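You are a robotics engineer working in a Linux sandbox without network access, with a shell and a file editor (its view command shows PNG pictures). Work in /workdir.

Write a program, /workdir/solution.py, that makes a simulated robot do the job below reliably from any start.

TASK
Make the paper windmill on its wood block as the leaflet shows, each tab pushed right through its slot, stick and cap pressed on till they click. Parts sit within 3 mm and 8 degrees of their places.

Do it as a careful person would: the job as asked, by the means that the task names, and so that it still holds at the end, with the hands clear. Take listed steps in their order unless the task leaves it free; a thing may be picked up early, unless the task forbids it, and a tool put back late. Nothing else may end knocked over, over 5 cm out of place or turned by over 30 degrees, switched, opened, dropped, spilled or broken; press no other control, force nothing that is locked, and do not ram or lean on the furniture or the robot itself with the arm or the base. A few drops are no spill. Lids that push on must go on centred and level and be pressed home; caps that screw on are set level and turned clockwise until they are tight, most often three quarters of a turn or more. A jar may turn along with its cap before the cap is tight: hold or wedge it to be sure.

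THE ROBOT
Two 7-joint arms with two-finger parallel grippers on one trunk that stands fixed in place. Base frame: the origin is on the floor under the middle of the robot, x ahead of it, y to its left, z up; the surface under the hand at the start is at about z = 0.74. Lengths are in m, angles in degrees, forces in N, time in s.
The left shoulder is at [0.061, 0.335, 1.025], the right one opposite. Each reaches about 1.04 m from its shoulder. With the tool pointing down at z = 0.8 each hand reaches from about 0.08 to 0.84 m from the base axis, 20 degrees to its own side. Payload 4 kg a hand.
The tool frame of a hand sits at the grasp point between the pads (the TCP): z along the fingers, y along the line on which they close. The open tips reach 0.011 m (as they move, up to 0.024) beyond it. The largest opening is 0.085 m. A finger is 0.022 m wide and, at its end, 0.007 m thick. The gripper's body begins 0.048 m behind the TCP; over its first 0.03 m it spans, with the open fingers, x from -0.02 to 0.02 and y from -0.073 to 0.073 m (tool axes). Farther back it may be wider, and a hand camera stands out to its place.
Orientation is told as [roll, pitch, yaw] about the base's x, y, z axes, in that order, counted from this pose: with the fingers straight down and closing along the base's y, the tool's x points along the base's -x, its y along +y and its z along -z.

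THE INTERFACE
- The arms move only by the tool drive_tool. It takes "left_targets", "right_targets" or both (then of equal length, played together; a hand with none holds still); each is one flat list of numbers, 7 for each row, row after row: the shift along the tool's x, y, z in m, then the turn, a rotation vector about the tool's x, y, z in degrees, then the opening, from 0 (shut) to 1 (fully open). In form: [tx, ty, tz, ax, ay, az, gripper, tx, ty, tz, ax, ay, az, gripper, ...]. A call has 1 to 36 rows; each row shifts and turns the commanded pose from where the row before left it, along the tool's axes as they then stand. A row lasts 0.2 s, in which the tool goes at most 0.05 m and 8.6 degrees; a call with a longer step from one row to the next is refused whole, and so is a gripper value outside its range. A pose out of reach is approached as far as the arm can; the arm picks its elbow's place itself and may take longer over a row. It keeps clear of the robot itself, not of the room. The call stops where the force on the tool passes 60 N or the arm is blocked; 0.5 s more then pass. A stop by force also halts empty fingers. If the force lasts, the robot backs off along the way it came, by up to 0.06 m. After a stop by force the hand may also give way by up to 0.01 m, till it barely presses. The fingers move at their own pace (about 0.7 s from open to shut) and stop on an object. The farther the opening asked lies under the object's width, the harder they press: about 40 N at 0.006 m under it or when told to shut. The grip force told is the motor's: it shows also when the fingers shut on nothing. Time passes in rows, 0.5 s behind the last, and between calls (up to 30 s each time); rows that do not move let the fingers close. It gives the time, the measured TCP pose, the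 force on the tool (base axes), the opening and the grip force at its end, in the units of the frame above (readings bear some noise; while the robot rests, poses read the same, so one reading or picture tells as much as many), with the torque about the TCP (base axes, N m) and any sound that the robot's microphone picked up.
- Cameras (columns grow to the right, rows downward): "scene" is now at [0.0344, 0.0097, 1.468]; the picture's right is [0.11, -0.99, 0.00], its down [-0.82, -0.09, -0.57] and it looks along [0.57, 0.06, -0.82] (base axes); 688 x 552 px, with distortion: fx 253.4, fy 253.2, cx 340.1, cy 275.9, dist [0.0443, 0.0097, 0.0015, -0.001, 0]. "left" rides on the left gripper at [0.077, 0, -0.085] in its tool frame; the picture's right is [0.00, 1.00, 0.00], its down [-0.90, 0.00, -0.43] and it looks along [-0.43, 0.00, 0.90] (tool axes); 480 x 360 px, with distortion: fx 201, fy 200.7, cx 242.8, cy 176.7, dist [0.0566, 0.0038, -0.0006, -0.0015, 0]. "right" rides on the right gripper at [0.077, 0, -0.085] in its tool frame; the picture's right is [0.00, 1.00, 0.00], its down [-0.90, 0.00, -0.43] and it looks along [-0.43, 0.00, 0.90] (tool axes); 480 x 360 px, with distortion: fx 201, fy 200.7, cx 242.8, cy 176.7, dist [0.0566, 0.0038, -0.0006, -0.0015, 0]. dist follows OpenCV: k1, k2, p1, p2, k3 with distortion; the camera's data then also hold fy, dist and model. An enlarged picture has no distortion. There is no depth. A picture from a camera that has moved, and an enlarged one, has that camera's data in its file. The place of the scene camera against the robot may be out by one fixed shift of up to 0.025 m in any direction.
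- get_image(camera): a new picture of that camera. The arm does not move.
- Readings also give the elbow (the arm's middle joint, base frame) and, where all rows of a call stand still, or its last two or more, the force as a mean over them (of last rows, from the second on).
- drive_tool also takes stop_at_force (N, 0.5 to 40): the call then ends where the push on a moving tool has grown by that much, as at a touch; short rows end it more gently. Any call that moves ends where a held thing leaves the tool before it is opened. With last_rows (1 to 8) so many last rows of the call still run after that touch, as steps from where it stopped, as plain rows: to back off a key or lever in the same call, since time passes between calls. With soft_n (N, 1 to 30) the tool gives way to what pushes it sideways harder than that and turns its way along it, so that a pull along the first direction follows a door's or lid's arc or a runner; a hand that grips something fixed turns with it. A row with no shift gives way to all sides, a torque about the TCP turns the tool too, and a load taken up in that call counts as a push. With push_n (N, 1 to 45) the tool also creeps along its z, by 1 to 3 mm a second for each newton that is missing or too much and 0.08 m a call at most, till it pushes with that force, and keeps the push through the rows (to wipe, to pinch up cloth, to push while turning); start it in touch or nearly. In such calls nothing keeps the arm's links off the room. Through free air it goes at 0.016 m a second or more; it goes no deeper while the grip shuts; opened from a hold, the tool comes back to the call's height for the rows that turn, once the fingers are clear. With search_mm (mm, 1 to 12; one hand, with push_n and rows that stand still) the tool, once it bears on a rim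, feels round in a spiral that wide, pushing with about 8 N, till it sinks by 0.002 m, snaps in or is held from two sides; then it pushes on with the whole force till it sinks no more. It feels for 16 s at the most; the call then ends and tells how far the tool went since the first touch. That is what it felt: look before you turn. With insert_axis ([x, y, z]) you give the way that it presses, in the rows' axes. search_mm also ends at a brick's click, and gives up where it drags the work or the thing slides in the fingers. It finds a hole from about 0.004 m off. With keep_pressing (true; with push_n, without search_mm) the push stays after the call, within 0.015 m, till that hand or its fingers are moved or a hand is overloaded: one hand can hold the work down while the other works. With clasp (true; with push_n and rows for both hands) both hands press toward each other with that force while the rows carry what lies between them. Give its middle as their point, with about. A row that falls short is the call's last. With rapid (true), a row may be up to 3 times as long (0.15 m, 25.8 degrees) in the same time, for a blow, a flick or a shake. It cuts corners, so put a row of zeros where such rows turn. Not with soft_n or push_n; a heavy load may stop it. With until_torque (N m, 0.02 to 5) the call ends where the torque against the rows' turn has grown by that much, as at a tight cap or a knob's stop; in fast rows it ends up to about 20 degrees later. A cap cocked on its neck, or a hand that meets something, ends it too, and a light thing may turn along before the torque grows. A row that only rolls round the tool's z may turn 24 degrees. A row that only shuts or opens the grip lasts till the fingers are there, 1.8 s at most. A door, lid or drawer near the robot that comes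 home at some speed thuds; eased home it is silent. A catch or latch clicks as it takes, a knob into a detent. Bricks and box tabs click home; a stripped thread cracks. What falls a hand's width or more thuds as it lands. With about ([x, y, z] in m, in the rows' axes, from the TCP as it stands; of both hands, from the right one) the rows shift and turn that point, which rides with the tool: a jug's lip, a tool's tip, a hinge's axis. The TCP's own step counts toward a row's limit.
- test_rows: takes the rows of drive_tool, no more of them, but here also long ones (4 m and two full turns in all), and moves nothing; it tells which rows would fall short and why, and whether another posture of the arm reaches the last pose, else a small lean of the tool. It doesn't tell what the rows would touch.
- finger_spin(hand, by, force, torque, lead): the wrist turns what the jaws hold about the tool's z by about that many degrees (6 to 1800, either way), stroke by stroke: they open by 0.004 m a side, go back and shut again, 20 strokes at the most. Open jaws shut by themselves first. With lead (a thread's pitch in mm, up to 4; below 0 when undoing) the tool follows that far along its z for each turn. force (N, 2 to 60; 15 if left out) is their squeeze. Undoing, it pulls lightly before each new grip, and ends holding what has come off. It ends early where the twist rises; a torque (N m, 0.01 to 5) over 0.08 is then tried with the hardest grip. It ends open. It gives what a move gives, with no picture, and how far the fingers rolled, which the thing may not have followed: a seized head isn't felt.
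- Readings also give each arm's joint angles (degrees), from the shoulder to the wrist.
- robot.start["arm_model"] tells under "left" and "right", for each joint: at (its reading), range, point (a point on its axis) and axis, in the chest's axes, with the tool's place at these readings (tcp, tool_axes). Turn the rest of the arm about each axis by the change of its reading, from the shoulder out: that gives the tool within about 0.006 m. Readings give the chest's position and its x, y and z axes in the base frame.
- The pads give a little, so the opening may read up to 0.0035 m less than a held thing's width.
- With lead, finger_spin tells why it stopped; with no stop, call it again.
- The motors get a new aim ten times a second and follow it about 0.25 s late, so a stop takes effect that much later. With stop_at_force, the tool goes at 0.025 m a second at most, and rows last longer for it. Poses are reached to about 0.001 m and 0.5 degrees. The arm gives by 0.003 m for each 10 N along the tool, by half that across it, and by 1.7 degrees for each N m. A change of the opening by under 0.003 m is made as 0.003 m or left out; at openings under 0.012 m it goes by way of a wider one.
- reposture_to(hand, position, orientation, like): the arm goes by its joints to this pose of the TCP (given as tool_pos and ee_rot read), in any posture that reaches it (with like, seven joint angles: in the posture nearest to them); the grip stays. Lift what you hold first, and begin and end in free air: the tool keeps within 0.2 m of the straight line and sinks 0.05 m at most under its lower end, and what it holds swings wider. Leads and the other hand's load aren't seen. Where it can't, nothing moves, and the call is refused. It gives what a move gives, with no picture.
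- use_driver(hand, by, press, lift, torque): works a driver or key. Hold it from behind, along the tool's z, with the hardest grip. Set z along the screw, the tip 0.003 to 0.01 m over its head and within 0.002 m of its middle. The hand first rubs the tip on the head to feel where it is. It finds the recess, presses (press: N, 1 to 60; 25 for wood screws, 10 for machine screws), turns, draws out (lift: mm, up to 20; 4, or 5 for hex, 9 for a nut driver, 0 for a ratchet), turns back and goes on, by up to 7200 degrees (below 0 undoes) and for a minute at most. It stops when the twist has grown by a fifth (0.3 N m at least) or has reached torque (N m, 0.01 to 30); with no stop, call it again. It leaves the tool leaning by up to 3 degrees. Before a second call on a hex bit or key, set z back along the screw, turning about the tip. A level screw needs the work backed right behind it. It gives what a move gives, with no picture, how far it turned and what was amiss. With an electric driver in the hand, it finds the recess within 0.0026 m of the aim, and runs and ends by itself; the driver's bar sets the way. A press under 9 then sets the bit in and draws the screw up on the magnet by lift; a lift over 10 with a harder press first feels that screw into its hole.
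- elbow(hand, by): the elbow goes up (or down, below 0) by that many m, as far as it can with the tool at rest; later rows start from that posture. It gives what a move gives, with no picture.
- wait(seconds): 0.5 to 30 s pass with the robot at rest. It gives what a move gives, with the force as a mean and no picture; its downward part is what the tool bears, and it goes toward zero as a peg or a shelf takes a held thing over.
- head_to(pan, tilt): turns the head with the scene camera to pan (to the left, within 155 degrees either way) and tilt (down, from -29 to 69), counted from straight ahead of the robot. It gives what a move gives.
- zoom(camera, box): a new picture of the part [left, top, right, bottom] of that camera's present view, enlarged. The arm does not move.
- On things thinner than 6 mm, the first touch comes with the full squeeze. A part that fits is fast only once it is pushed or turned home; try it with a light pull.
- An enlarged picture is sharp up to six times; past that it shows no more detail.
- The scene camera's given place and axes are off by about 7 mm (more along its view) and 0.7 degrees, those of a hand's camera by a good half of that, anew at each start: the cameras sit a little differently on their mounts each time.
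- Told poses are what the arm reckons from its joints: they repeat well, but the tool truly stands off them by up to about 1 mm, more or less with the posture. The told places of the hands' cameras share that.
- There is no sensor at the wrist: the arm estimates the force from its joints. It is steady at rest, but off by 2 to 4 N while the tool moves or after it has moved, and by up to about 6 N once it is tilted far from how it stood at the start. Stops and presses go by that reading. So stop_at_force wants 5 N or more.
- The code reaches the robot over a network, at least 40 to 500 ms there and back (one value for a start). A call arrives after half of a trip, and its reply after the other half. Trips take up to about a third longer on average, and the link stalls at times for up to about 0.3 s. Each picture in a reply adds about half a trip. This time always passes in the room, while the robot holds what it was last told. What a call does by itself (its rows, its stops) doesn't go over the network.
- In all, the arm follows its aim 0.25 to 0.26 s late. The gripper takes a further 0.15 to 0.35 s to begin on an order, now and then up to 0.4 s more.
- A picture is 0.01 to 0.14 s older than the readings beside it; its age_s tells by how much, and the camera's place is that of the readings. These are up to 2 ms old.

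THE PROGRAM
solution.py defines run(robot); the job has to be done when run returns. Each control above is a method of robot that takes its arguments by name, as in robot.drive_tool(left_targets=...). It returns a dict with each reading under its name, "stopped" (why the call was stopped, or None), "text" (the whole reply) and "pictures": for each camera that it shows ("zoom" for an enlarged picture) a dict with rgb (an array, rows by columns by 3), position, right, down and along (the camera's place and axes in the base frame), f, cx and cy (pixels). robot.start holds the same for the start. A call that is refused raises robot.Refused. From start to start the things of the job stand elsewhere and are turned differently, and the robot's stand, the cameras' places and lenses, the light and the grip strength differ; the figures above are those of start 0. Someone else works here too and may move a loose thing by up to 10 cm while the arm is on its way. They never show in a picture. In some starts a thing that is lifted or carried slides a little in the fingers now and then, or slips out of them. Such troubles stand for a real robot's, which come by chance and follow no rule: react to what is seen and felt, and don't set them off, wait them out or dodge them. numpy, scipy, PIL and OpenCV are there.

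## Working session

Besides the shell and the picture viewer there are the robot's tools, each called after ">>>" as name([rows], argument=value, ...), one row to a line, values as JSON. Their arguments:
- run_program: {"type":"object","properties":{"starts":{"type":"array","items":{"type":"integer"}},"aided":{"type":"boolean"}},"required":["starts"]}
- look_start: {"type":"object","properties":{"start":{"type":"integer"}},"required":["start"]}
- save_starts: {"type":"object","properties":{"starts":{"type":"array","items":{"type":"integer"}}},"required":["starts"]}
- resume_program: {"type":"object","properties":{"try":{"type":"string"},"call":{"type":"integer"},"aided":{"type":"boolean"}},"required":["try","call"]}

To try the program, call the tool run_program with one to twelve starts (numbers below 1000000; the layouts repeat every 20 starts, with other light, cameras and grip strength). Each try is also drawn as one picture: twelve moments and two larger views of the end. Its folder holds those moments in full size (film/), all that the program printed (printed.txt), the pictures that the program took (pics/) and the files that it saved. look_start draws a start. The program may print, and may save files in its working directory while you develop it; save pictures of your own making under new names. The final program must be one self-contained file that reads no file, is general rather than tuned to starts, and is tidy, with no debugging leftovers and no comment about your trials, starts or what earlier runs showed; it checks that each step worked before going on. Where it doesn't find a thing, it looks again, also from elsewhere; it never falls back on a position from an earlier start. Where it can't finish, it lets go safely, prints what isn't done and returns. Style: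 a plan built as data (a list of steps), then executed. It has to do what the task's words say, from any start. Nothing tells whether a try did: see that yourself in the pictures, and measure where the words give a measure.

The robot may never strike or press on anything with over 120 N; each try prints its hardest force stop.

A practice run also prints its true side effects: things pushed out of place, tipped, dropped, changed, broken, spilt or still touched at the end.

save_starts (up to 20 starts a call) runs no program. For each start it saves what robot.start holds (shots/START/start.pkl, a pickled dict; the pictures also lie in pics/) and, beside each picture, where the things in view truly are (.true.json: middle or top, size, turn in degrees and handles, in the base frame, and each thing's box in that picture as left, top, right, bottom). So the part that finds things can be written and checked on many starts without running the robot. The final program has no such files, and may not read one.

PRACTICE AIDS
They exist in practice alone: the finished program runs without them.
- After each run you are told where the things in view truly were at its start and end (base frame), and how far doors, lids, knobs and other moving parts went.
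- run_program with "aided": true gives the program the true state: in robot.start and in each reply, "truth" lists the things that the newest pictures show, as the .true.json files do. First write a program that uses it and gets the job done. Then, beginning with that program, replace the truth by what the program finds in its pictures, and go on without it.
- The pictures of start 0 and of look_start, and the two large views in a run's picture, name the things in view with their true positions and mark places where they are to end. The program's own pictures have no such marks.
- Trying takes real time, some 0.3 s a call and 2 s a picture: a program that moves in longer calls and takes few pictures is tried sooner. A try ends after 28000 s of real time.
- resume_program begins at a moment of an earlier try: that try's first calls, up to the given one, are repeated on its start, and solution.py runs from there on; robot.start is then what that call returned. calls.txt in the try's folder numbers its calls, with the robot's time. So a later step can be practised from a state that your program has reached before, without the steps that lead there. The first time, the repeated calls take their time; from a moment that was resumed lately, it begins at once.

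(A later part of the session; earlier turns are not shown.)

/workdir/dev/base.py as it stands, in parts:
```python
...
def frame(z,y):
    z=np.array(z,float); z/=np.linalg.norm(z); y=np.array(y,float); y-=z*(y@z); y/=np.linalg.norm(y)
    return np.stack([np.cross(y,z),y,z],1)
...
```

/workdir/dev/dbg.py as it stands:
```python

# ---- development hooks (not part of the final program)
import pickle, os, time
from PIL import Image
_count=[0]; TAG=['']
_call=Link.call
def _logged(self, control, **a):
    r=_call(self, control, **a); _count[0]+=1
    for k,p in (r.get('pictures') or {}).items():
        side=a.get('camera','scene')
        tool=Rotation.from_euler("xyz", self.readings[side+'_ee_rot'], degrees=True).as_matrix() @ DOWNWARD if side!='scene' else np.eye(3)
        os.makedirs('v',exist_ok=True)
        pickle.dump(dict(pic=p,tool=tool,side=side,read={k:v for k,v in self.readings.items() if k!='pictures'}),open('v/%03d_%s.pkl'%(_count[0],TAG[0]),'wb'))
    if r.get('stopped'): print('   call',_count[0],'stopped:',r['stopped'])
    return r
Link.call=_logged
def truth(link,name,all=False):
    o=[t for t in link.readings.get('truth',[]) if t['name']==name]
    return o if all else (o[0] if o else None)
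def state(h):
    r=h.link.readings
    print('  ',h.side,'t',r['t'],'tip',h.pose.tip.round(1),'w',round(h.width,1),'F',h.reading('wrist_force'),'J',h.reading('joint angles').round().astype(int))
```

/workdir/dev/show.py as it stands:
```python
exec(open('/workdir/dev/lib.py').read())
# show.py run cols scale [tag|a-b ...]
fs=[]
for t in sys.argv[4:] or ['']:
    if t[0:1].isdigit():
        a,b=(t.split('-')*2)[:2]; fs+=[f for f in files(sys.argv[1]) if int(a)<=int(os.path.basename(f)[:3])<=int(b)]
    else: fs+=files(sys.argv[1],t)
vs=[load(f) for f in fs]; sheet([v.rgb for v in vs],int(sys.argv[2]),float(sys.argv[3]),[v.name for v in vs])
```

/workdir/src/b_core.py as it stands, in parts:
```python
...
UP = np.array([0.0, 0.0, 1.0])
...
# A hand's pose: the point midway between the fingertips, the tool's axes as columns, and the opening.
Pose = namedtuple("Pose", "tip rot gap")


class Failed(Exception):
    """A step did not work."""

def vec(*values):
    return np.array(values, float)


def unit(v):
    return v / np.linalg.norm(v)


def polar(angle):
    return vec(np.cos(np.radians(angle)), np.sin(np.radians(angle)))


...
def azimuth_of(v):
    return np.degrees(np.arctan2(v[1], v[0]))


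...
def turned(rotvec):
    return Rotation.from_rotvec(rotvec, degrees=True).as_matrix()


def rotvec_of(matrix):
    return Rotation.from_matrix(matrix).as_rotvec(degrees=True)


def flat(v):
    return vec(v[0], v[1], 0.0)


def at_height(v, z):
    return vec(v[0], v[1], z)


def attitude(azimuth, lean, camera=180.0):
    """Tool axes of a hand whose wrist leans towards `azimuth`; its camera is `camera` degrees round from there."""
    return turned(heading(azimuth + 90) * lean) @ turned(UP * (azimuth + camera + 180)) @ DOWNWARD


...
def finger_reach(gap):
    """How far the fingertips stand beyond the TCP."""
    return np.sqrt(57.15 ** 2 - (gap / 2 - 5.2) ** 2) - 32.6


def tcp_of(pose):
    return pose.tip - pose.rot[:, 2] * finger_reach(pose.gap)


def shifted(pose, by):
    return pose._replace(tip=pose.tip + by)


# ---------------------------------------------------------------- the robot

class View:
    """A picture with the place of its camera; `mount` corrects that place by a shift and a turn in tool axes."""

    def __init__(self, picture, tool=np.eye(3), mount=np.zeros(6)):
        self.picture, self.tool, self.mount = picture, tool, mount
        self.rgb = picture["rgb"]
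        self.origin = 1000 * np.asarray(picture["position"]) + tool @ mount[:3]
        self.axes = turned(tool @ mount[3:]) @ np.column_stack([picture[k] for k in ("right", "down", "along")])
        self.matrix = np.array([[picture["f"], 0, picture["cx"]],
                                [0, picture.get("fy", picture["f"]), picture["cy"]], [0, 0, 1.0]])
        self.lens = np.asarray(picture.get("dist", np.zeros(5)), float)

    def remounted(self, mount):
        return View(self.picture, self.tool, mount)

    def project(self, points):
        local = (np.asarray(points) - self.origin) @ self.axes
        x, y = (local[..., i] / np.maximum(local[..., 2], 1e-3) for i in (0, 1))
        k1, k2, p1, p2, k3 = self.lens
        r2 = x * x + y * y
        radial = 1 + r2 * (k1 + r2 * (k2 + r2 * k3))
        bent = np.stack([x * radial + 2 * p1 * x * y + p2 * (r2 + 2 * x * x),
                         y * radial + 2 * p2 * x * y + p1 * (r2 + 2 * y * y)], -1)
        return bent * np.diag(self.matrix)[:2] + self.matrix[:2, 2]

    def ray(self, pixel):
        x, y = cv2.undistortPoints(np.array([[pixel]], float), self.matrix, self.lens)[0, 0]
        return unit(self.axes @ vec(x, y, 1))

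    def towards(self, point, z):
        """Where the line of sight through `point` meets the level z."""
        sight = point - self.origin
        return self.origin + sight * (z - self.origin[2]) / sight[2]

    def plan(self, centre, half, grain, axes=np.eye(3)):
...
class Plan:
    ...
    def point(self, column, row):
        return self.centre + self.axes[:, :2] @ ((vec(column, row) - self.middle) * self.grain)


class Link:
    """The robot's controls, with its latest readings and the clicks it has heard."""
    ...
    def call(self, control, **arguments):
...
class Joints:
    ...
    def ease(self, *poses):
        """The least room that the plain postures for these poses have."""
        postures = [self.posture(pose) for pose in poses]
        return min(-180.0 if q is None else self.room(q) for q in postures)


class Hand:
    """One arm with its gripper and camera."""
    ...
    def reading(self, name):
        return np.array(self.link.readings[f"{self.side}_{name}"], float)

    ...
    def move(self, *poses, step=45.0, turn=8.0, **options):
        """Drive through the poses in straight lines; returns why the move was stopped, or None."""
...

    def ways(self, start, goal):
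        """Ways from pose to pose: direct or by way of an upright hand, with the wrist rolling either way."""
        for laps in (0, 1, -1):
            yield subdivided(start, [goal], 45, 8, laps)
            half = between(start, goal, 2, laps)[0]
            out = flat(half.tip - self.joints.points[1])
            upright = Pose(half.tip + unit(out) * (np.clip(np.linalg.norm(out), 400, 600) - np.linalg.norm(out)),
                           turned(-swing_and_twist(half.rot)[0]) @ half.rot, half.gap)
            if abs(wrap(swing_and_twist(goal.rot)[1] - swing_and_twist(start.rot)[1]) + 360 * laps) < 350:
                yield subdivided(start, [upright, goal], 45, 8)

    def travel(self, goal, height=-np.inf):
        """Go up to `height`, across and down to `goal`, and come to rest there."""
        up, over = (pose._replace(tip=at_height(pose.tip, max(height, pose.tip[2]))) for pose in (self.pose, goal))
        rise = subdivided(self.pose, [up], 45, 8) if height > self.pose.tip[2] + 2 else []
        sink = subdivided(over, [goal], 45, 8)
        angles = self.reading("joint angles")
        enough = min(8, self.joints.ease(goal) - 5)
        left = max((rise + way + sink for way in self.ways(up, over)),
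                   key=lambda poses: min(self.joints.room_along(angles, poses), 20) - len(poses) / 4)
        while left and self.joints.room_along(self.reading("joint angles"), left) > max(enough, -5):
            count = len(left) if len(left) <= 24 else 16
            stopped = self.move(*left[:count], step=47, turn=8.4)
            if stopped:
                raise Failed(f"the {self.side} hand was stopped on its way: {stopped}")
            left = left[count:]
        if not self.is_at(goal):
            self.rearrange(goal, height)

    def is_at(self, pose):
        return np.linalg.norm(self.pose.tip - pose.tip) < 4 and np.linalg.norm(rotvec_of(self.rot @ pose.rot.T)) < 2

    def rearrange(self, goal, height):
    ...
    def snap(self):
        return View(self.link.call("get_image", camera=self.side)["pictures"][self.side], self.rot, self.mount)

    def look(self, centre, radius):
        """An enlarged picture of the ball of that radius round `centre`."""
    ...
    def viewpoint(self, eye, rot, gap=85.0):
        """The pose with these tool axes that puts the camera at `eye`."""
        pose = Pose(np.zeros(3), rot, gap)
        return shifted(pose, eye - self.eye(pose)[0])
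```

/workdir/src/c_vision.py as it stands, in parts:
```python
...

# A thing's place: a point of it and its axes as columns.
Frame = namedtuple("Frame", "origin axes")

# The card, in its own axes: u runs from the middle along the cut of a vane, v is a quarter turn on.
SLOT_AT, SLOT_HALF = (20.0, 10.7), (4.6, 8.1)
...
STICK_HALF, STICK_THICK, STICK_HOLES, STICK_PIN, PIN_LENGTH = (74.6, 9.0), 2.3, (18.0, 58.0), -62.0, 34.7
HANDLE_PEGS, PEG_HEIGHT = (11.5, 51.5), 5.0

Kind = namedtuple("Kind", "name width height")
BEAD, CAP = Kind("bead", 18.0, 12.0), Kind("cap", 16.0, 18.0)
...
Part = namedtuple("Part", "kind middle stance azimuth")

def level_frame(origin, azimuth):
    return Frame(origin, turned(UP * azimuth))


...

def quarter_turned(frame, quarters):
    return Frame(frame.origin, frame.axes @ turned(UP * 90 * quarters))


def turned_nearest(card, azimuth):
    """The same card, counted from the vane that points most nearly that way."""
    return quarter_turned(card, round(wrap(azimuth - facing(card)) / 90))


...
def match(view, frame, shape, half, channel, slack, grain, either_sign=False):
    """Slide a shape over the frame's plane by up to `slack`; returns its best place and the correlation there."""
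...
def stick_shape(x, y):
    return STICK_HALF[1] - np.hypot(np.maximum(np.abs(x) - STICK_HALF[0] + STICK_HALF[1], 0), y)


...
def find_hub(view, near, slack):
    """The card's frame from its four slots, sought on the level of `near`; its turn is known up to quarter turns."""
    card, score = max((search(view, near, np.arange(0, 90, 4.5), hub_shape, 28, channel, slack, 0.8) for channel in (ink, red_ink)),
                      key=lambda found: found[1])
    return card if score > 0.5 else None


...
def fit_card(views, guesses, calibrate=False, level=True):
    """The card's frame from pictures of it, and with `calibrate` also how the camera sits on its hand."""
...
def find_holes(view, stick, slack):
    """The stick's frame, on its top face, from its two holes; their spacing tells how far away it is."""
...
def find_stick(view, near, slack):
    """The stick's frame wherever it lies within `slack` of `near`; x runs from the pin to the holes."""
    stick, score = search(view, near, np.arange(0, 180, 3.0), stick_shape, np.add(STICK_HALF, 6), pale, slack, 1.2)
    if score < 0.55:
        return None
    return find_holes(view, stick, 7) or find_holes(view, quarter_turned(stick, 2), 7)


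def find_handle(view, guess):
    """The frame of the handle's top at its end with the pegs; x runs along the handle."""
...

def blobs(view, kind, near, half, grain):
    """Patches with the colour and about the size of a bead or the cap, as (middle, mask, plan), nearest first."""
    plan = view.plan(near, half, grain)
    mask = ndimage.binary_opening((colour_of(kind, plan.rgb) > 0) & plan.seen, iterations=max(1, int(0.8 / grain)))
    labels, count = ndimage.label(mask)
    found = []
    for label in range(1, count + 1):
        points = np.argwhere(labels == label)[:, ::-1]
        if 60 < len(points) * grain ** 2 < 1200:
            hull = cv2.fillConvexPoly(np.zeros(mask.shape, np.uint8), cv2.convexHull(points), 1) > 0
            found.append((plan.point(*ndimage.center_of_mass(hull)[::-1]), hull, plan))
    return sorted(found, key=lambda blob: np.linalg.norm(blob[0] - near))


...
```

View /tmp/m.png

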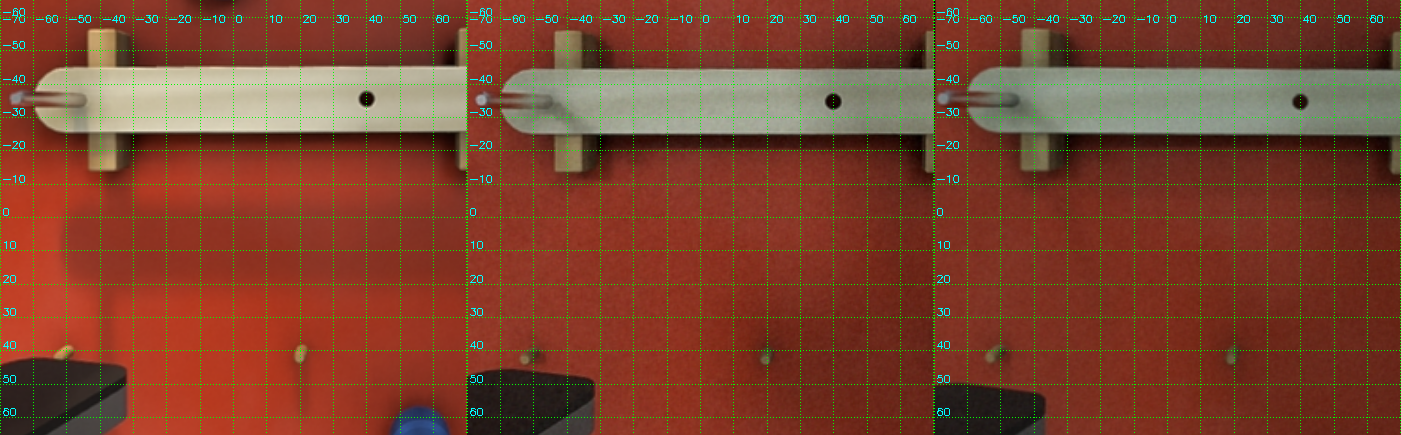

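```bash
cd /workdir; python3 - <<'E'
s=open('src/b_core.py').read()
s=s.replace('''Pose = namedtuple("Pose", "tip rot gap")
''','''Pose = namedtuple("Pose", "tip rot gap")
# A thing's place: a point of it and its axes as columns.
Frame = namedtuple("Frame", "origin axes")
Box = namedtuple("Box", "frame half")
''')
s=s.replace('''def shifted(pose, by):
    return pose._replace(tip=pose.tip + by)
''','''def shifted(pose, by):
    return pose._replace(tip=pose.tip + by)


def opened(pose, gap):
    """The same hand with another opening."""
    return Pose(tcp_of(pose) + pose.rot[:, 2] * finger_reach(gap), pose.rot, gap)


def level_frame(origin, azimuth):
    return Frame(origin, turned(UP * azimuth))


def within(frame, u, v, z=0.0):
    return frame.origin + frame.axes @ vec(u, v, z)


def relative(frame, points):
    return (points - frame.origin) @ frame.axes


def facing(frame):
    return azimuth_of(frame.axes[:, 0])


def carried(thing, before, after):
    """Where a held thing is once the hand has gone from one pose to another."""
    turn = after.rot @ before.rot.T
    return Frame(after.tip + turn @ (thing.origin - before.tip), turn @ thing.axes)


def carrying(pose, thing, goal):
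    """The pose that brings a thing, held in the given pose, to `goal`."""
    turn = goal.axes @ thing.axes.T
    return Pose(goal.origin + turn @ (pose.tip - thing.origin), turn @ pose.rot, pose.gap)


def outline(pose):
    """Points on the surface of the fingers, the gripper's body and its camera."""
    finger = [(0, 0), (7, 0), (0, 6), (13, 7), (0, 13), (13, 14), (0, 21), (13, 22), (0, 30), (16, 32), (30, 44), (42, 62)]
    points = [(x, side * (pose.gap / 2 + out), -back) for side in (-1, 1) for x in (-11, -4, 4, 11) for out, back in finger]
    points += product((-20, 20), np.linspace(-73, 73, 9), (-72, -88, -102))
    points += [(*42 * polar(angle), -back) for angle in range(0, 360, 30) for back in range(102, 320, 24)]
    points += product((-55, 65, 82, 100), (-22, 0, 22), (-104, -125, -145))
    return pose.tip + np.array(points) @ pose.rot.T


def clearance(pose, boxes):
    """The least distance from the hand to any of the boxes; below 0 where they overlap."""
    points, least = outline(pose), np.inf
    for box in boxes:
        beyond = np.abs(relative(box.frame, points)) - box.half
        least = min(least, (np.linalg.norm(np.maximum(beyond, 0), axis=1) + np.minimum(beyond.max(1), 0)).min())
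    return least
''')
s=s.replace('''    def ways(self, start, goal):''','''    def go(self, *poses, **options):
        """Drive through the poses, which lie in free air."""
        stopped = self.move(*poses, **options)
        if stopped:
            raise Failed(f"the {self.side} hand was stopped on its way: {stopped}")

    def settle(self, goal):
        """Go to a pose nearby and correct what is left of the error."""
        for _ in range(3):
            self.go(goal, goal)
            if self.is_at(goal, 0.3):
                return

    def feel(self, goal, force=8.0, step=1.0):
        """Creep towards `goal`; tells whether the hand touched something."""
        return self.move(goal, step=step, stop_at_force=force) is not None

    def grip(self, gap):
        self.link.call("drive_tool", **{f"{self.side}_targets": [0.0] * 6 + [gap / 85]})
        self.gap = gap

    def rise(self, by):
        self.go(shifted(self.pose, UP * by))

    def ways(self, start, goal):''')
s=s.replace('''            stopped = self.move(*left[:count], step=47, turn=8.4)
            if stopped:
                raise Failed(f"the {self.side} hand was stopped on its way: {stopped}")
''','''            self.go(*left[:count], step=47, turn=8.4)
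''')
s=s.replace('''    def is_at(self, pose):
        return np.linalg.norm(self.pose.tip - pose.tip) < 4 and np.linalg.norm(rotvec_of(self.rot @ pose.rot.T)) < 2
''','''    def is_at(self, pose, within_mm=4.0):
        turn = np.linalg.norm(rotvec_of(self.rot @ pose.rot.T))
        return np.linalg.norm(self.pose.tip - pose.tip) < within_mm and turn < within_mm / 2
''')
open('src/b_core.py','w').write(s)
s=open('src/c_vision.py').read()
s=s.replace('''# A thing's place: a point of it and its axes as columns.
Frame = namedtuple("Frame", "origin axes")

''','')
a=s.index('def level_frame'); b=s.index('def quarter_turned')
s=s[:a]+s[b:]
s=s.replace('''Kind = namedtuple(''','''# The board's fixtures, from the middle of the card on its pad: name, middle and half sizes.
BOARD_TOP, TABLE_TOP, BLOCK_TOP = -25.0, -36.0, 15.0
FIXTURES = [((0, -120, -30.5), (170, 420, 5.5), 0), ((0, 0, -13), (52, 52, 12), 45), ((0, -300, -5), (24, 85, 20), 0),
            ((-54, 165, -19), (4, 20, 6), 0), ((49.5, 165, -19), (4, 20, 6), 0),
            ((0, 240, -21), (2, 2, 5), 0), ((-70, 240, -21), (2, 2, 5), 0)]

Kind = namedtuple(''')
s=s.replace('''def blobs(view''','''def find_pin(view, stick):
    """The foot of the pin, from the round end of the stick beside it."""
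    def shape(x, y):
        return stick_shape(x + STICK_PIN, y)

    pin, score = match(view, Frame(within(stick, STICK_PIN, 0), stick.axes), shape, (16, 13), greenness, 5, 0.15)
    return pin if score > 0.7 else None


def blobs(view''')
open('src/c_vision.py','w').write(s)
E
cat > src/d_job.py <<'E'


# ---------------------------------------------------------------- the work place

PARKED = Pose(vec(400, -450, 1050), attitude(0, 0, 90), 85.0)
TABLE_HEIGHT = 740.0
# With this lean, a hand's camera looks straight down on what is between the fingertips.
LEAN = 37.0


def insist(found, what):
    if found is None:
        raise Failed(f"{what} was not found")
    return found


class Job:
    """The two hands and what has been found out about the work so far."""

    def __init__(self, robot):
        self.link = Link(robot)
        self.left, self.right = Hand(self.link, "left"), Hand(self.link, "right")
        self.board = self.card = self.handle = self.stick = self.pin = None
        self.loose = []

    @property
    def clear_height(self):
        return self.board.origin[2] + 105

    def floor_under(self, point):
        """The height of the table or of the fixture under a point."""
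        tops = [middle[2] + half[2] for middle, half, azimuth in FIXTURES
                if (np.abs(relative(level_frame(vec(*middle), azimuth), relative(self.board, point))) < np.add(half, 3))[:2].all()]
        return self.board.origin[2] + max([TABLE_TOP, *tops])

    def obstacles(self, apart_from=None):
        """Everything on the board that the hand has to keep off, as boxes."""
        boxes = [Box(level_frame(within(self.board, *middle), facing(self.board) + azimuth), half) for middle, half, azimuth in FIXTURES[1:]]
        boxes.append(Box(level_frame(self.card.origin - UP * 30, facing(self.card) + 45), (101, 101, 31)))
        boxes += [Box(level_frame(part.middle, turn), (9, 3.8, 9)) for part in self.loose for turn in (0, 45, 90, 135)
                  if apart_from is None or np.linalg.norm(flat(part.middle - apart_from)) > 12]
        return boxes

    def look_down(self, hand, point, rot, radius, distance=175.0, aside=0.0):
        """An enlarged picture of a point from straight above it, or from a little aside."""
        goal = hand.viewpoint(point + UP * distance + aside, rot, 60.0)
        near = np.linalg.norm(flat(goal.tip - hand.pose.tip)) < 100 and np.linalg.norm(rotvec_of(rot @ hand.rot.T)) < 10
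        hand.travel(goal, -np.inf if near else self.clear_height)
        return hand.look(point, radius)

    def surveys(self):
        """Wide pictures of the place of the loose parts first, then of the rest of the table."""
        for x, y, azimuth in ((0, 200, 90), (30, 230, 130), (0, -20, 90), (0, -240, 90), (-60, 200, 60)):
            eye = within(self.board, x, y, 350)
            self.left.travel(self.left.viewpoint(eye, attitude(azimuth, 14)), self.clear_height)
            view = self.left.snap()
            under = at_height(eye, self.board.origin[2] + BOARD_TOP + 7)
            self.loose = [Part(kind, middle, None, 0.0) for kind in (BEAD, CAP) for middle, _, _ in blobs(view, kind, under, 280, 1.0)
                          if self.pin is None or np.linalg.norm(flat(view.towards(middle, self.pin[2] + 15) - self.pin)) > 25]
            yield view


def calibrate(hand, card, attitudes, height):
    """Look at the card from several sides, to learn where it is and how the camera sits on the hand."""
    views, guesses = [], []
    for rot in attitudes:
        pose = hand.viewpoint(card.origin, rot)
        _, down, along = hand.eye(pose)[1].T
        hand.travel(shifted(pose, -220 * unit(along - 0.15 * down)), height)
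        view = hand.look(card.origin, 85)
        found = find_hub(view, card.origin, 45)
        if found is not None:
            card = turned_nearest(found, facing(card))
            views.append(view)
            guesses.append(card)
    if len(views) < len(attitudes) - 1:
        raise Failed(f"the {hand.side} camera did not see the card")
    card, hand.mount = fit_card(views, guesses, calibrate=True)
    return card


def sight_card(job):
    """Roughly where the card lies, from the head or else from the left hand."""
    near = vec(500, 60, TABLE_HEIGHT - TABLE_TOP)
    for box in ([190, 190, 490, 380], [100, 130, 400, 370], [290, 130, 590, 370]):
        card = find_hub(View(job.link.call("zoom", camera="scene", box=box)["pictures"]["zoom"]), near, 250)
        if card is not None:
            return card
    for y in (0, 150, -150):
        card = find_hub(job.look_down(job.left, near + vec(0, y, 0), attitude(110, 20), 200, 300), near + vec(0, y, 0), 200)
        if card is not None:
            return card
    raise Failed("the card was not found")


def find_work(job):
    job.right.travel(PARKED)
    card = turned_nearest(sight_card(job), -45)
    job.left.joints.left_bound = card.origin[1] + 430
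    job.card = calibrate(job.left, card, [attitude(90, 30, 0), attitude(0, 0, 90), attitude(0, 0, 0), attitude(0, 0, -90), attitude(80, 35)], -np.inf)
    job.board = level_frame(job.card.origin, facing(job.card) + 45)


# ---------------------------------------------------------------- the stick

def see_handle(job, lean):
    handle = job.handle or level_frame(within(job.board, 0, -308, BLOCK_TOP), facing(job.board) - 90)
    for distance, radius in ((175, 45), (260, 90), (175, 45)):
        view = job.look_down(job.left, within(handle, 32, 0), attitude(facing(handle) + 180, lean), radius, distance)
        found = find_handle(view, handle)
        if found is not None and distance < 200 and np.linalg.norm(found.origin - handle.origin) < 10:
            return found
        handle = found or handle
    raise Failed("the handle was not found")


def stick_on(handle):
    return Frame(within(handle, HANDLE_PEGS[0] - STICK_HOLES[0], 0, STICK_THICK), handle.axes)


def stick_grip(stick, lean, depth):
    """The hand across the stick between its holes, its lowest corner `depth` under the stick's top."""
    rot = attitude(facing(stick) + 180, lean)
    return Pose(within(stick, 30, 0, -depth) + 11 * rot[:, 0], rot, 12.0)


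def see_stick(job):
    for view in job.surveys():
        stick = find_stick(view, within(job.board, 0, 165, -12), 130)
        if stick is not None:
            return stick
    raise Failed("the stick was not found")


def fit_stick(job):
    hand = job.left
    stick = see_stick(job)
    rough = level_frame(within(job.board, 0, -308, BLOCK_TOP), facing(job.board) - 90)
    lean = max((15, 20, 25, 30, 35), key=lambda a: min(hand.joints.ease(stick_grip(stick, a, 0), stick_grip(stick_on(rough), a, 0)), 25) - a / 4)
    job.handle = see_handle(job, lean)
    view = job.look_down(hand, within(stick, 38, 0), attitude(facing(stick) + 180, lean), 40, 165)
    stick = insist(find_holes(view, stick, 12), "the stick")
    note("stick", stick.origin, facing(stick), "lean", lean)
    grip = stick_grip(stick, lean, STICK_THICK + 1.0)
    hand.settle(shifted(opened(grip, 30), UP * 8))
    hand.settle(opened(grip, 30))
    hand.grip(grip.gap)
    held = hand.pose
    note("width", hand.width)
    goal = stick_on(job.handle)
    hand.rise(30)
    hand.travel(shifted(carrying(held, stick, goal), goal.axes @ vec(0, 36, 25)), job.clear_height - 40)
    guess = carried(stick, held, hand.pose)
    seen = insist(find_holes(hand.look(within(guess, 38, 0), 35), guess, 6), "the stick in the hand")
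    note("in hand", relative(guess, seen.origin), facing(seen) - facing(guess))
    seat = carrying(hand.pose, seen, goal)
    hand.settle(shifted(seat, UP * 8))
    hand.look(within(goal, 38, 0, 8), 35)
    for z in (6, 5, 4, 3, 2, 1, 0, -1, -2, -3, -4, -5):
        hand.move(*[shifted(seat, UP * z)] * 3)
        note(z, hand.pose.tip - seat.tip, hand.reading("wrist_force"), job.link.clicks)
    hand.look(within(goal, 38, 0, 0), 35)
    hand.move(shifted(seat, UP * 0.5))
    hand.grip(30)
    hand.rise(30)
    hand.look(within(goal, 38, 0, 0), 55)
E
cat >> dev/dbg.py <<'E'
np.set_printoptions(linewidth=200,suppress=True,precision=2)
def note(*a): print('  #%d'%_count[0],*[round(float(x),2) if isinstance(x,(float,np.floating)) else x for x in a])
_settle=Hand.settle
def _s(self,goal):
    n=_count[0]; _settle(self,goal)
    if not self.is_at(goal,0.3) or _count[0]-n>1: note('settle',_count[0]-n,self.pose.tip-goal.tip,rotvec_of(self.rot@goal.rot.T))
Hand.settle=_s
import base64
def save_job(job,name):
    d={k:(tuple(v) if isinstance(v,Frame) else v) for k,v in job.__dict__.items() if k not in('link','left','right','loose')}
    d={k:('F',v) if isinstance(job.__dict__[k],Frame) else ('V',v) for k,v in d.items()}
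    d['_h']={h.side:(h.mount,h.gap,h.joints.__dict__) for h in (job.left,job.right)}
    d['_pics']={k:{a:b for a,b in p.items() if a!='rgb'} for k,p in job.link.robot.start['pictures'].items()}
    d['_start']={k:job.link.robot.start[k] for k in ('arm_model','chest position')}; d['_n']=_count[0]; d['_read']={k:v for k,v in job.link.readings.items() if k!='pictures'}
    pickle.dump(d,open('job_%s.pkl'%name,'wb')); print('== saved',name,'after call',_count[0],'t',job.link.readings['t'])
def load_job(robot,blob):
    d=pickle.loads(base64.b64decode(blob)); robot.start.update({**d.pop('_read'),**robot.start,**d.pop('_start')}); robot.start['pictures']=d.pop('_pics'); _count[0]=d.pop('_n')
    job=Job(robot)
    for side,(m,g,j) in d.pop('_h').items(): h=getattr(job,side); h.mount,h.gap=m,g; h.joints.__dict__.update(j)
    for k,(t,v) in d.items(): setattr(job,k,Frame(*v) if t=='F' else v)
    return job
E
cat > dev/mk.sh <<'E'
#!/bin/bash
# mk.sh TAIL [job.pkl]  -> solution.py with debug hooks
cd /workdir
cat src/*.py dev/dbg.py > solution.py
if [ -n "$2" ]; then echo "BLOB='$(base64 -w0 $2)'" >> solution.py; else echo "BLOB=None" >> solution.py; fi
cat $1 >> solution.py
python3 -m pyflakes solution.py 2>/dev/null | grep -v 'imported but' ; python3 -c "compile(open('/workdir/solution.py').read(),'s','exec')"
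E
chmod +x dev/mk.sh
cat > dev/t1.py <<'E'
def run(robot):
    job=Job(robot)
    TAG[0]='find'; find_work(job); note(job.card.origin,facing(job.card),job.left.mount); save_job(job,'find')
    TAG[0]='stick'; fit_stick(job); save_job(job,'stick')
E
dev/mk.sh dev/t1.py
```

```text
(no output)
```

>>> run_program(starts=[1,13])

```text
start 1: the program ran to its end; ended at 67 s after 49 calls; force stops 0; side effects: none; picture: runs/018_start1/film.png
truly, at the start (base frame, m): hub bead middle [0.514, 0.374, 0.746], turned -136.0 degrees; hub bead middle [0.455, 0.278, 0.757], turned -153.0 degrees; windmill card middle [0.475, 0.065, 0.776], turned -45.0 degrees; pinned stick middle [0.477, 0.23, 0.781], turned 0.0 degrees; pin cap middle [0.605, 0.303, 0.76], turned -122.0 degrees; windmill card fourth tip middle [0.421, -0.021, 0.776], turned to -0.0 degrees (shut 149.0, open 0.0); windmill card fourth vane middle [0.461, -0.007, 0.776], turned to -0.0 degrees (shut 80.0, open 0.0); windmill card third vane middle [0.403, 0.079, 0.776], turned to -0.0 degrees (shut 80.0, open 0.0); windmill card third tip middle [0.389, 0.119, 0.776], turned to -0.0 degrees (shut 149.0, open 0.0); paper windmill board middle [0.475, -0.055, 0.765], turned -90.0 degrees; windmill card first vane middle [0.547, 0.051, 0.776], turned to -0.0 degrees (shut 80.0, open 0.0); windmill card second vane middle [0.489, 0.137, 0.776], turned to -0.0 degrees (shut 80.0, open 0.0); windmill card first tip middle [0.561, 0.011, 0.776], turned to -0.0 degrees (shut 149.0, open 0.0); windmill card second tip middle [0.529, 0.151, 0.776], turned to -0.0 degrees (shut 149.0, open 0.0); bamboo handle middle [0.475, -0.348, 0.791], turned -90.0 degrees
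truly, at the end (base frame, m): hub bead middle [0.514, 0.374, 0.746], turned -136.0 degrees; hub bead middle [0.455, 0.278, 0.757], turned -153.0 degrees; windmill card middle [0.475, 0.065, 0.776], turned -45.0 degrees; pinned stick middle [0.476, -0.237, 0.811], turned -90.0 degrees; pin cap middle [0.605, 0.303, 0.76], turned -122.0 degrees; bamboo handle middle [0.475, -0.348, 0.791], turned -90.0 degrees; paper windmill board middle [0.475, -0.055, 0.765], turned -90.0 degrees; windmill card fourth tip middle [0.421, -0.021, 0.776], turned to -0.0 degrees (shut 149.0, open 0.0); windmill card fourth vane middle [0.461, -0.007, 0.776], turned to -0.0 degrees (shut 80.0, open 0.0); windmill card first tip middle [0.561, 0.011, 0.776], turned to -0.0 degrees (shut 149.0, open 0.0); windmill card first vane middle [0.547, 0.051, 0.776], turned to -0.0 degrees (shut 80.0, open 0.0); windmill card third vane middle [0.403, 0.079, 0.776], turned to -0.0 degrees (shut 80.0, open 0.0); paper windmill leaflet middle [0.853, -0.154, 0.873], turned -79.0 degrees; windmill card third tip middle [0.389, 0.119, 0.776], turned to -0.0 degrees (shut 149.0, open 0.0); windmill card second vane middle [0.489, 0.137, 0.776], turned to -0.0 degrees (shut 80.0, open 0.0); windmill card second tip middle [0.529, 0.151, 0.776], turned to -0.0 degrees (shut 149.0, open 0.0)
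truly, parts that move: windmill card fourth tip turns from 149 (shut) to 0 (open) degrees: -0 at the start, -0 to -0 on the way, -0 at the end; windmill card fourth vane turns from 80 (shut) to 0 (open) degrees: -0 at the start, -0 to -0 on the way, -0 at the end; windmill card third vane turns from 80 (shut) to 0 (open) degrees: -0 at the start, -0 to -0 on the way, -0 at the end; windmill card third tip turns from 149 (shut) to 0 (open) degrees: -0 at the start, -0 to -0 on the way, -0 at the end; windmill card first vane turns from 80 (shut) to 0 (open) degrees: -0 at the start, -0 to -0 on the way, -0 at the end; windmill card second vane turns from 80 (shut) to 0 (open) degrees: -0 at the start, -0 to -0 on the way, -0 at the end; windmill card first tip turns from 149 (shut) to 0 (open) degrees: -0 at the start, -0 to -0 on the way, -0 at the end; windmill card second tip turns from 149 (shut) to 0 (open) degrees: -0 at the start, -0 to -0 on the way, -0 at the end
  #12 [475.02  66.51 776.53] -45.61 [ 0.29 -1.03  3.36  0.11 -0.14  0.28]
== saved find after call 12 t 20.4
  #18 stick [477.06 231.27 766.06] -0.66 lean 15
  #21 settle 3 [-0.89 -0.16  0.19] [-0.19 -0.1  -0.09]
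  #24 settle 3 [-0.39 -0.2  -0.11] [-0.19 -0.1   0.41]
  #25 width 17.9
  #28 in hand [-1.23 -0.87 -0.29] 0.41
  #31 settle 3 [0.81 0.51 0.8 ] [-0.   -0.   -0.11]
  #33 6 [-0.74  0.3   5.8 ] [0.6 0.6 1.5] 0
  #34 5 [ 0.41 -0.59  4.7 ] [1.5 1.4 1.6] 0
  #35 4 [0.31 0.41 4.5 ] [1.4 0.8 1.5] 0
  #36 3 [-0.19  0.41  2.8 ] [0.8 1.1 1.4] 0
  #37 2 [-0.09 -0.49  2.  ] [1.4 1.2 0.7] 0
  #38 1 [ 0.16 -0.4   1.7 ] [1.  1.8 0.7] 0
  #39 0 [0.1  0.02 1.12] [0.1 1.1 4.4] 0
  #40 -1 [ 0.2  -0.03  1.01] [-0.4  2.4  6. ] 0
  #41 -2 [ 0.2  -0.35  0.79] [1.2 3.  9. ] 0
  #42 -3 [ 0.33 -0.6   0.4 ] [ 0.2  3.5 13.6] 0
  #43 -4 [ 0.47 -0.62 -0.27] [-1.1  4.9 17.9] 0
  #44 -5 [ 0.55 -0.7  -0.24] [-0.8  5.  22.1] 0
== saved stick after call 49 t 66.3

start 13: the program ran to its end; ended at 81 s after 49 calls; force stops 0; side effects: none; picture: runs/018_start13/film.png
truly, at the start (base frame, m): hub bead middle [0.454, 0.387, 0.757], turned 140.0 degrees; hub bead middle [0.719, 0.405, 0.757], turned -89.0 degrees; windmill card middle [0.575, 0.115, 0.776], turned -45.0 degrees; pinned stick middle [0.577, 0.28, 0.781], turned 0.0 degrees; pin cap middle [0.686, 0.336, 0.76], turned -21.0 degrees; windmill card fourth tip middle [0.521, 0.029, 0.776], turned to -0.0 degrees (shut 149.0, open 0.0); windmill card third vane middle [0.503, 0.129, 0.776], turned to -0.0 degrees (shut 80.0, open 0.0); windmill card fourth vane middle [0.561, 0.043, 0.776], turned to -0.0 degrees (shut 80.0, open 0.0); windmill card third tip middle [0.489, 0.169, 0.776], turned to -0.0 degrees (shut 149.0, open 0.0); paper windmill board middle [0.575, -0.005, 0.765], turned -90.0 degrees; windmill card second vane middle [0.589, 0.187, 0.776], turned to -0.0 degrees (shut 80.0, open 0.0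); windmill card second tip middle [0.629, 0.201, 0.776], turned to -0.0 degrees (shut 149.0, open 0.0); windmill card first vane middle [0.647, 0.101, 0.776], turned to -0.0 degrees (shut 80.0, open 0.0); windmill card first tip middle [0.661, 0.061, 0.776], turned to -0.0 degrees (shut 149.0, open 0.0)
truly, at the end (base frame, m): hub bead middle [0.454, 0.387, 0.757], turned 140.0 degrees; hub bead middle [0.719, 0.405, 0.757], turned -89.0 degrees; windmill card middle [0.575, 0.115, 0.776], turned -45.0 degrees; pinned stick middle [0.576, -0.187, 0.811], turned -91.0 degrees; pin cap middle [0.686, 0.336, 0.76], turned -21.0 degrees; bamboo handle middle [0.575, -0.298, 0.791], turned -90.0 degrees; paper windmill board middle [0.575, -0.005, 0.765], turned -90.0 degrees; windmill card fourth tip middle [0.521, 0.029, 0.776], turned to -0.0 degrees (shut 149.0, open 0.0); windmill card fourth vane middle [0.561, 0.043, 0.776], turned to -0.0 degrees (shut 80.0, open 0.0); windmill card first tip middle [0.661, 0.061, 0.776], turned to -0.0 degrees (shut 149.0, open 0.0); windmill card first vane middle [0.647, 0.101, 0.776], turned to -0.0 degrees (shut 80.0, open 0.0); paper windmill leaflet middle [0.915, -0.087, 0.873], turned -77.0 degrees; windmill card third vane middle [0.503, 0.129, 0.776], turned to -0.0 degrees (shut 80.0, open 0.0); windmill card third tip middle [0.489, 0.169, 0.776], turned to -0.0 degrees (shut 149.0, open 0.0); windmill card second vane middle [0.589, 0.187, 0.776], turned to -0.0 degrees (shut 80.0, open 0.0); windmill card second tip middle [0.629, 0.201, 0.776], turned to -0.0 degrees (shut 149.0, open 0.0)
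truly, parts that move: windmill card fourth tip turns from 149 (shut) to 0 (open) degrees: -0 at the start, -0 to -0 on the way, -0 at the end; windmill card third vane turns from 80 (shut) to 0 (open) degrees: -0 at the start, -0 to -0 on the way, -0 at the end; windmill card fourth vane turns from 80 (shut) to 0 (open) degrees: -0 at the start, -0 to -0 on the way, -0 at the end; windmill card third tip turns from 149 (shut) to 0 (open) degrees: -0 at the start, -0 to -0 on the way, -0 at the end; windmill card second vane turns from 80 (shut) to 0 (open) degrees: -0 at the start, -0 to -0 on the way, -0 at the end; windmill card second tip turns from 149 (shut) to 0 (open) degrees: -0 at the start, -0 to -0 on the way, -0 at the end; windmill card first vane turns from 80 (shut) to 0 (open) degrees: -0 at the start, -0 to -0 on the way, -0 at the end; windmill card first tip turns from 149 (shut) to 0 (open) degrees: -0 at the start, -0 to -0 on the way, -0 at the end
  #12 [575.72 114.17 776.83] -45.08 [ 0.55  0.2  -5.4   0.01  0.24  0.16]
== saved find after call 12 t 23.4
  #18 stick [577.72 279.09 766.11] -0.13 lean 20
  #21 settle 3 [0.45 0.47 0.11] [ 0.19 -0.3   0.1 ]
  #24 settle 3 [ 0.49 -0.46  0.32] [-0.38 -0.4  -0.01]
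  #25 width 18.1
  #28 in hand [-0.35  0.76 -0.87] 0.03
  #31 settle 3 [ 0.29 -0.58  0.45] [ 0.   -0.09 -0.09]
  #33 6 [0.26 0.42 6.55] [-1.4 -1.4 -0.6] 0
  #34 5 [-0.24  0.48  4.09] [-2.3 -1.5 -1.9] 0
  #35 4 [ 0.09 -0.48  4.45] [-1.4  0.2 -0.2] 0
  #36 3 [-0.31  0.42  2.85] [-0.8 -2.7 -0.7] 0
  #37 2 [-0.11  0.22  2.05] [-0.1 -3.2  0.1] 0
  #38 1 [-0.11 -0.68  0.85] [-0.9 -2.6 -0.3] 0
  #39 0 [0.46 0.08 0.57] [-0.7 -1.2  1.4] 0
  #40 -1 [0.16 0.12 0.25] [-1.2 -0.9  3.1] 0
  #41 -2 [ 0.26 -0.36  0.18] [-0.7 -0.1  5.7] 0
  #42 -3 [ 0.39 -0.54  0.11] [-1.  -0.3  8.4] 0
  #43 -4 [ 0.79 -0.68 -0.45] [-0.5  0.3 14. ] 0
  #44 -5 [ 0.93 -0.82 -0.64] [-1.5  1.8 17.5] 0
== saved stick after call 49 t 80.4
```

```bash
cd /workdir; python3 dev/show.py 018_start13 3 0.9 stick; cat runs/018_start13/calls.txt | tail -5; ls runs/018_start13
```

```text
45 75.8 s zoom
46 77.0 s drive_tool
47 79.3 s drive_tool
48 80.4 s drive_tool
49 80.8 s zoom
calls.txt
film
film.png
job_find.pkl
job_stick.pkl
pics
printed.txt
solution.py
v
```

View /tmp/m.png

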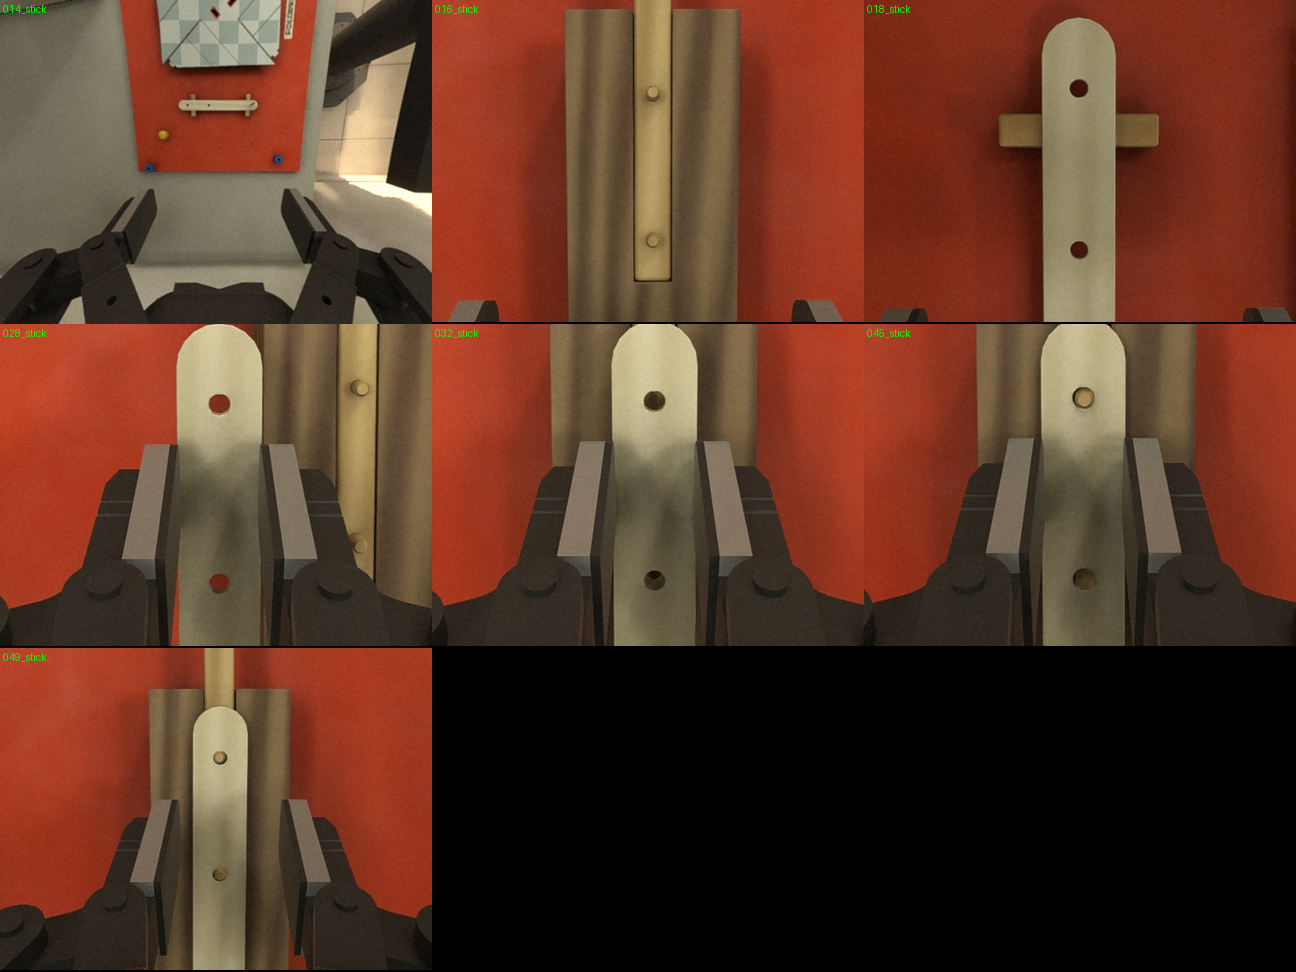

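```bash
cd /workdir; cat > dev/t2.py <<'E'
def run(robot):
    job=load_job(robot,BLOB); hand=job.left; TAG[0]='press'
    goal=stick_on(job.handle); rot=hand.rot
    seat=Pose(within(goal,38,0)+11*rot[:,0],rot,0.0)
    hand.grip(0); hand.go(shifted(seat,UP*6))
    for z in (4,3,2,1,0,-1,-2,-3,-4,-5,-6,-8,-10,-12):
        hand.move(*[shifted(seat, UP * z)] * 3)
        note(z, hand.pose.tip - seat.tip, hand.reading("wrist_force"), job.link.clicks,job.link.readings['text'].split('head pan')[1][20:], truth(job.link,'pinned stick'))
        if job.link.clicks: break
    hand.rise(30)
    v=job.look_down(hand,within(goal,STICK_PIN,0),attitude(100,LEAN),30); p=find_pin(v,goal); note(p,relative(goal,p))
E
dev/mk.sh dev/t2.py runs/018_start13/job_stick.pkl
```

```text
(no output)
```

>>> resume_program(try="018_start13", call=49)

```text
start 13: the program ran to its end; ended at 110 s after 19 calls; force stops 0; side effects: none; picture: runs/019_start13/film.png
truly, at the start (base frame, m): hub bead middle [0.454, 0.387, 0.757], turned 140.0 degrees; hub bead middle [0.719, 0.405, 0.757], turned -89.0 degrees; windmill card middle [0.575, 0.115, 0.776], turned -45.0 degrees; pinned stick middle [0.577, 0.28, 0.781], turned 0.0 degrees; pin cap middle [0.686, 0.336, 0.76], turned -21.0 degrees; windmill card fourth tip middle [0.521, 0.029, 0.776], turned to -0.0 degrees (shut 149.0, open 0.0); windmill card third vane middle [0.503, 0.129, 0.776], turned to -0.0 degrees (shut 80.0, open 0.0); windmill card fourth vane middle [0.561, 0.043, 0.776], turned to -0.0 degrees (shut 80.0, open 0.0); windmill card third tip middle [0.489, 0.169, 0.776], turned to -0.0 degrees (shut 149.0, open 0.0); paper windmill board middle [0.575, -0.005, 0.765], turned -90.0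 degrees; windmill card second vane middle [0.589, 0.187, 0.776], turned to -0.0 degrees (shut 80.0, open 0.0); windmill card second tip middle [0.629, 0.201, 0.776], turned to -0.0 degrees (shut 149.0, open 0.0); windmill card first vane middle [0.647, 0.101, 0.776], turned to -0.0 degrees (shut 80.0, open 0.0); windmill card first tip middle [0.661, 0.061, 0.776], turned to -0.0 degrees (shut 149.0, open 0.0)
truly, at the end (base frame, m): hub bead middle [0.454, 0.387, 0.757], turned 140.0 degrees; hub bead middle [0.719, 0.405, 0.757], turned -89.0 degrees; windmill card middle [0.575, 0.115, 0.776], turned -45.0 degrees; pinned stick middle [0.575, -0.187, 0.81], turned -90.0 degrees; pin cap middle [0.686, 0.336, 0.76], turned -21.0 degrees; paper windmill board middle [0.575, -0.005, 0.765], turned -90.0 degrees; windmill card fourth tip middle [0.521, 0.029, 0.776], turned to -0.0 degrees (shut 149.0, open 0.0); windmill card fourth vane middle [0.561, 0.043, 0.776], turned to -0.0 degrees (shut 80.0, open 0.0); bamboo handle middle [0.575, -0.298, 0.791], turned -90.0 degrees; windmill card first tip middle [0.661, 0.061, 0.776], turned to -0.0 degrees (shut 149.0, open 0.0); windmill card first vane middle [0.647, 0.101, 0.776], turned to -0.0 degrees (shut 80.0, open 0.0); windmill card third vane middle [0.503, 0.129, 0.776], turned to -0.0 degrees (shut 80.0, open 0.0); windmill card third tip middle [0.489, 0.169, 0.776], turned to -0.0 degrees (shut 149.0, open 0.0); windmill card second vane middle [0.589, 0.187, 0.776], turned to -0.0 degrees (shut 80.0, open 0.0); windmill card second tip middle [0.629, 0.201, 0.776], turned to -0.0 degrees (shut 149.0, open 0.0); paper windmill leaflet middle [0.915, -0.087, 0.873], turned -77.0 degrees
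truly, parts that move: windmill card fourth tip turns from 149 (shut) to 0 (open) degrees: -0 at the start, -0 to -0 on the way, -0 at the end; windmill card third vane turns from 80 (shut) to 0 (open) degrees: -0 at the start, -0 to -0 on the way, -0 at the end; windmill card fourth vane turns from 80 (shut) to 0 (open) degrees: -0 at the start, -0 to -0 on the way, -0 at the end; windmill card third tip turns from 149 (shut) to 0 (open) degrees: -0 at the start, -0 to -0 on the way, -0 at the end; windmill card second vane turns from 80 (shut) to 0 (open) degrees: -0 at the start, -0 to -0 on the way, -0 at the end; windmill card second tip turns from 149 (shut) to 0 (open) degrees: -0 at the start, -0 to -0 on the way, -0 at the end; windmill card first vane turns from 80 (shut) to 0 (open) degrees: -0 at the start, -0 to -0 on the way, -0 at the end; windmill card first tip turns from 149 (shut) to 0 (open) degrees: -0 at the start, -0 to -0 on the way, -0 at the end
  #52 4 [ 0.72 -0.24  3.77] [-1.5 -1.2  0.2] 0  None
  #53 3 [-0.19 -0.44  3.17] [ 0.2 -0.5  1.9] 0  None
  #54 2 [-0.19  0.26  2.17] [-0.4 -0.5  0.7] 0  None
  #55 1 [-0.08  0.16  0.77] [ 0.2 -0.2  0.9] 0  None
  #56 0 [-0.12 -0.08  0.29] [ 1.1 -0.3  2.2] 0  None
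  #57 -1 [0.15 0.22 0.01] [ 0.2 -0.1  4.7] 0  None
  #58 -2 [ 0.29 -0.22 -0.1 ] [-2.1  0.5  5.9] 0  None
  #59 -3 [ 0.45 -0.56 -0.28] [-2.   0.6  7.4] 0  None
  #60 -4 [ 0.53 -0.69 -0.51] [-1.6  0.7 10.7] 0  None
  #61 -5 [ 0.52 -0.68 -0.72] [-3.5  1.4 15. ] 0  None
  #62 -6 [ 0.51 -0.48 -1.51] [-4.5  0.9 19.8] 0 heard: snap None
  #63 -8 [ 0.59 -0.58 -1.62] [-5.6  3.  25.4] 0  None
  #64 -10 [ 0.66 -0.56 -1.69] [-7.2  5.3 33.6] 0  None
   call 65 stopped: stopped in row 3 (left hand): the arm was blocked; the commanded pose is now the measured one
  #65 -12 [ 0.95 -0.74 -1.03] [-1.2 -0.9  1.3] 0 stops so far: 1
stopped in row 3 (left hand): the arm was blocked; the commanded pose is now the measured one None
  #68 [ 575.7  -124.8   794.13] [-62.74  -0.29   0.  ]
```

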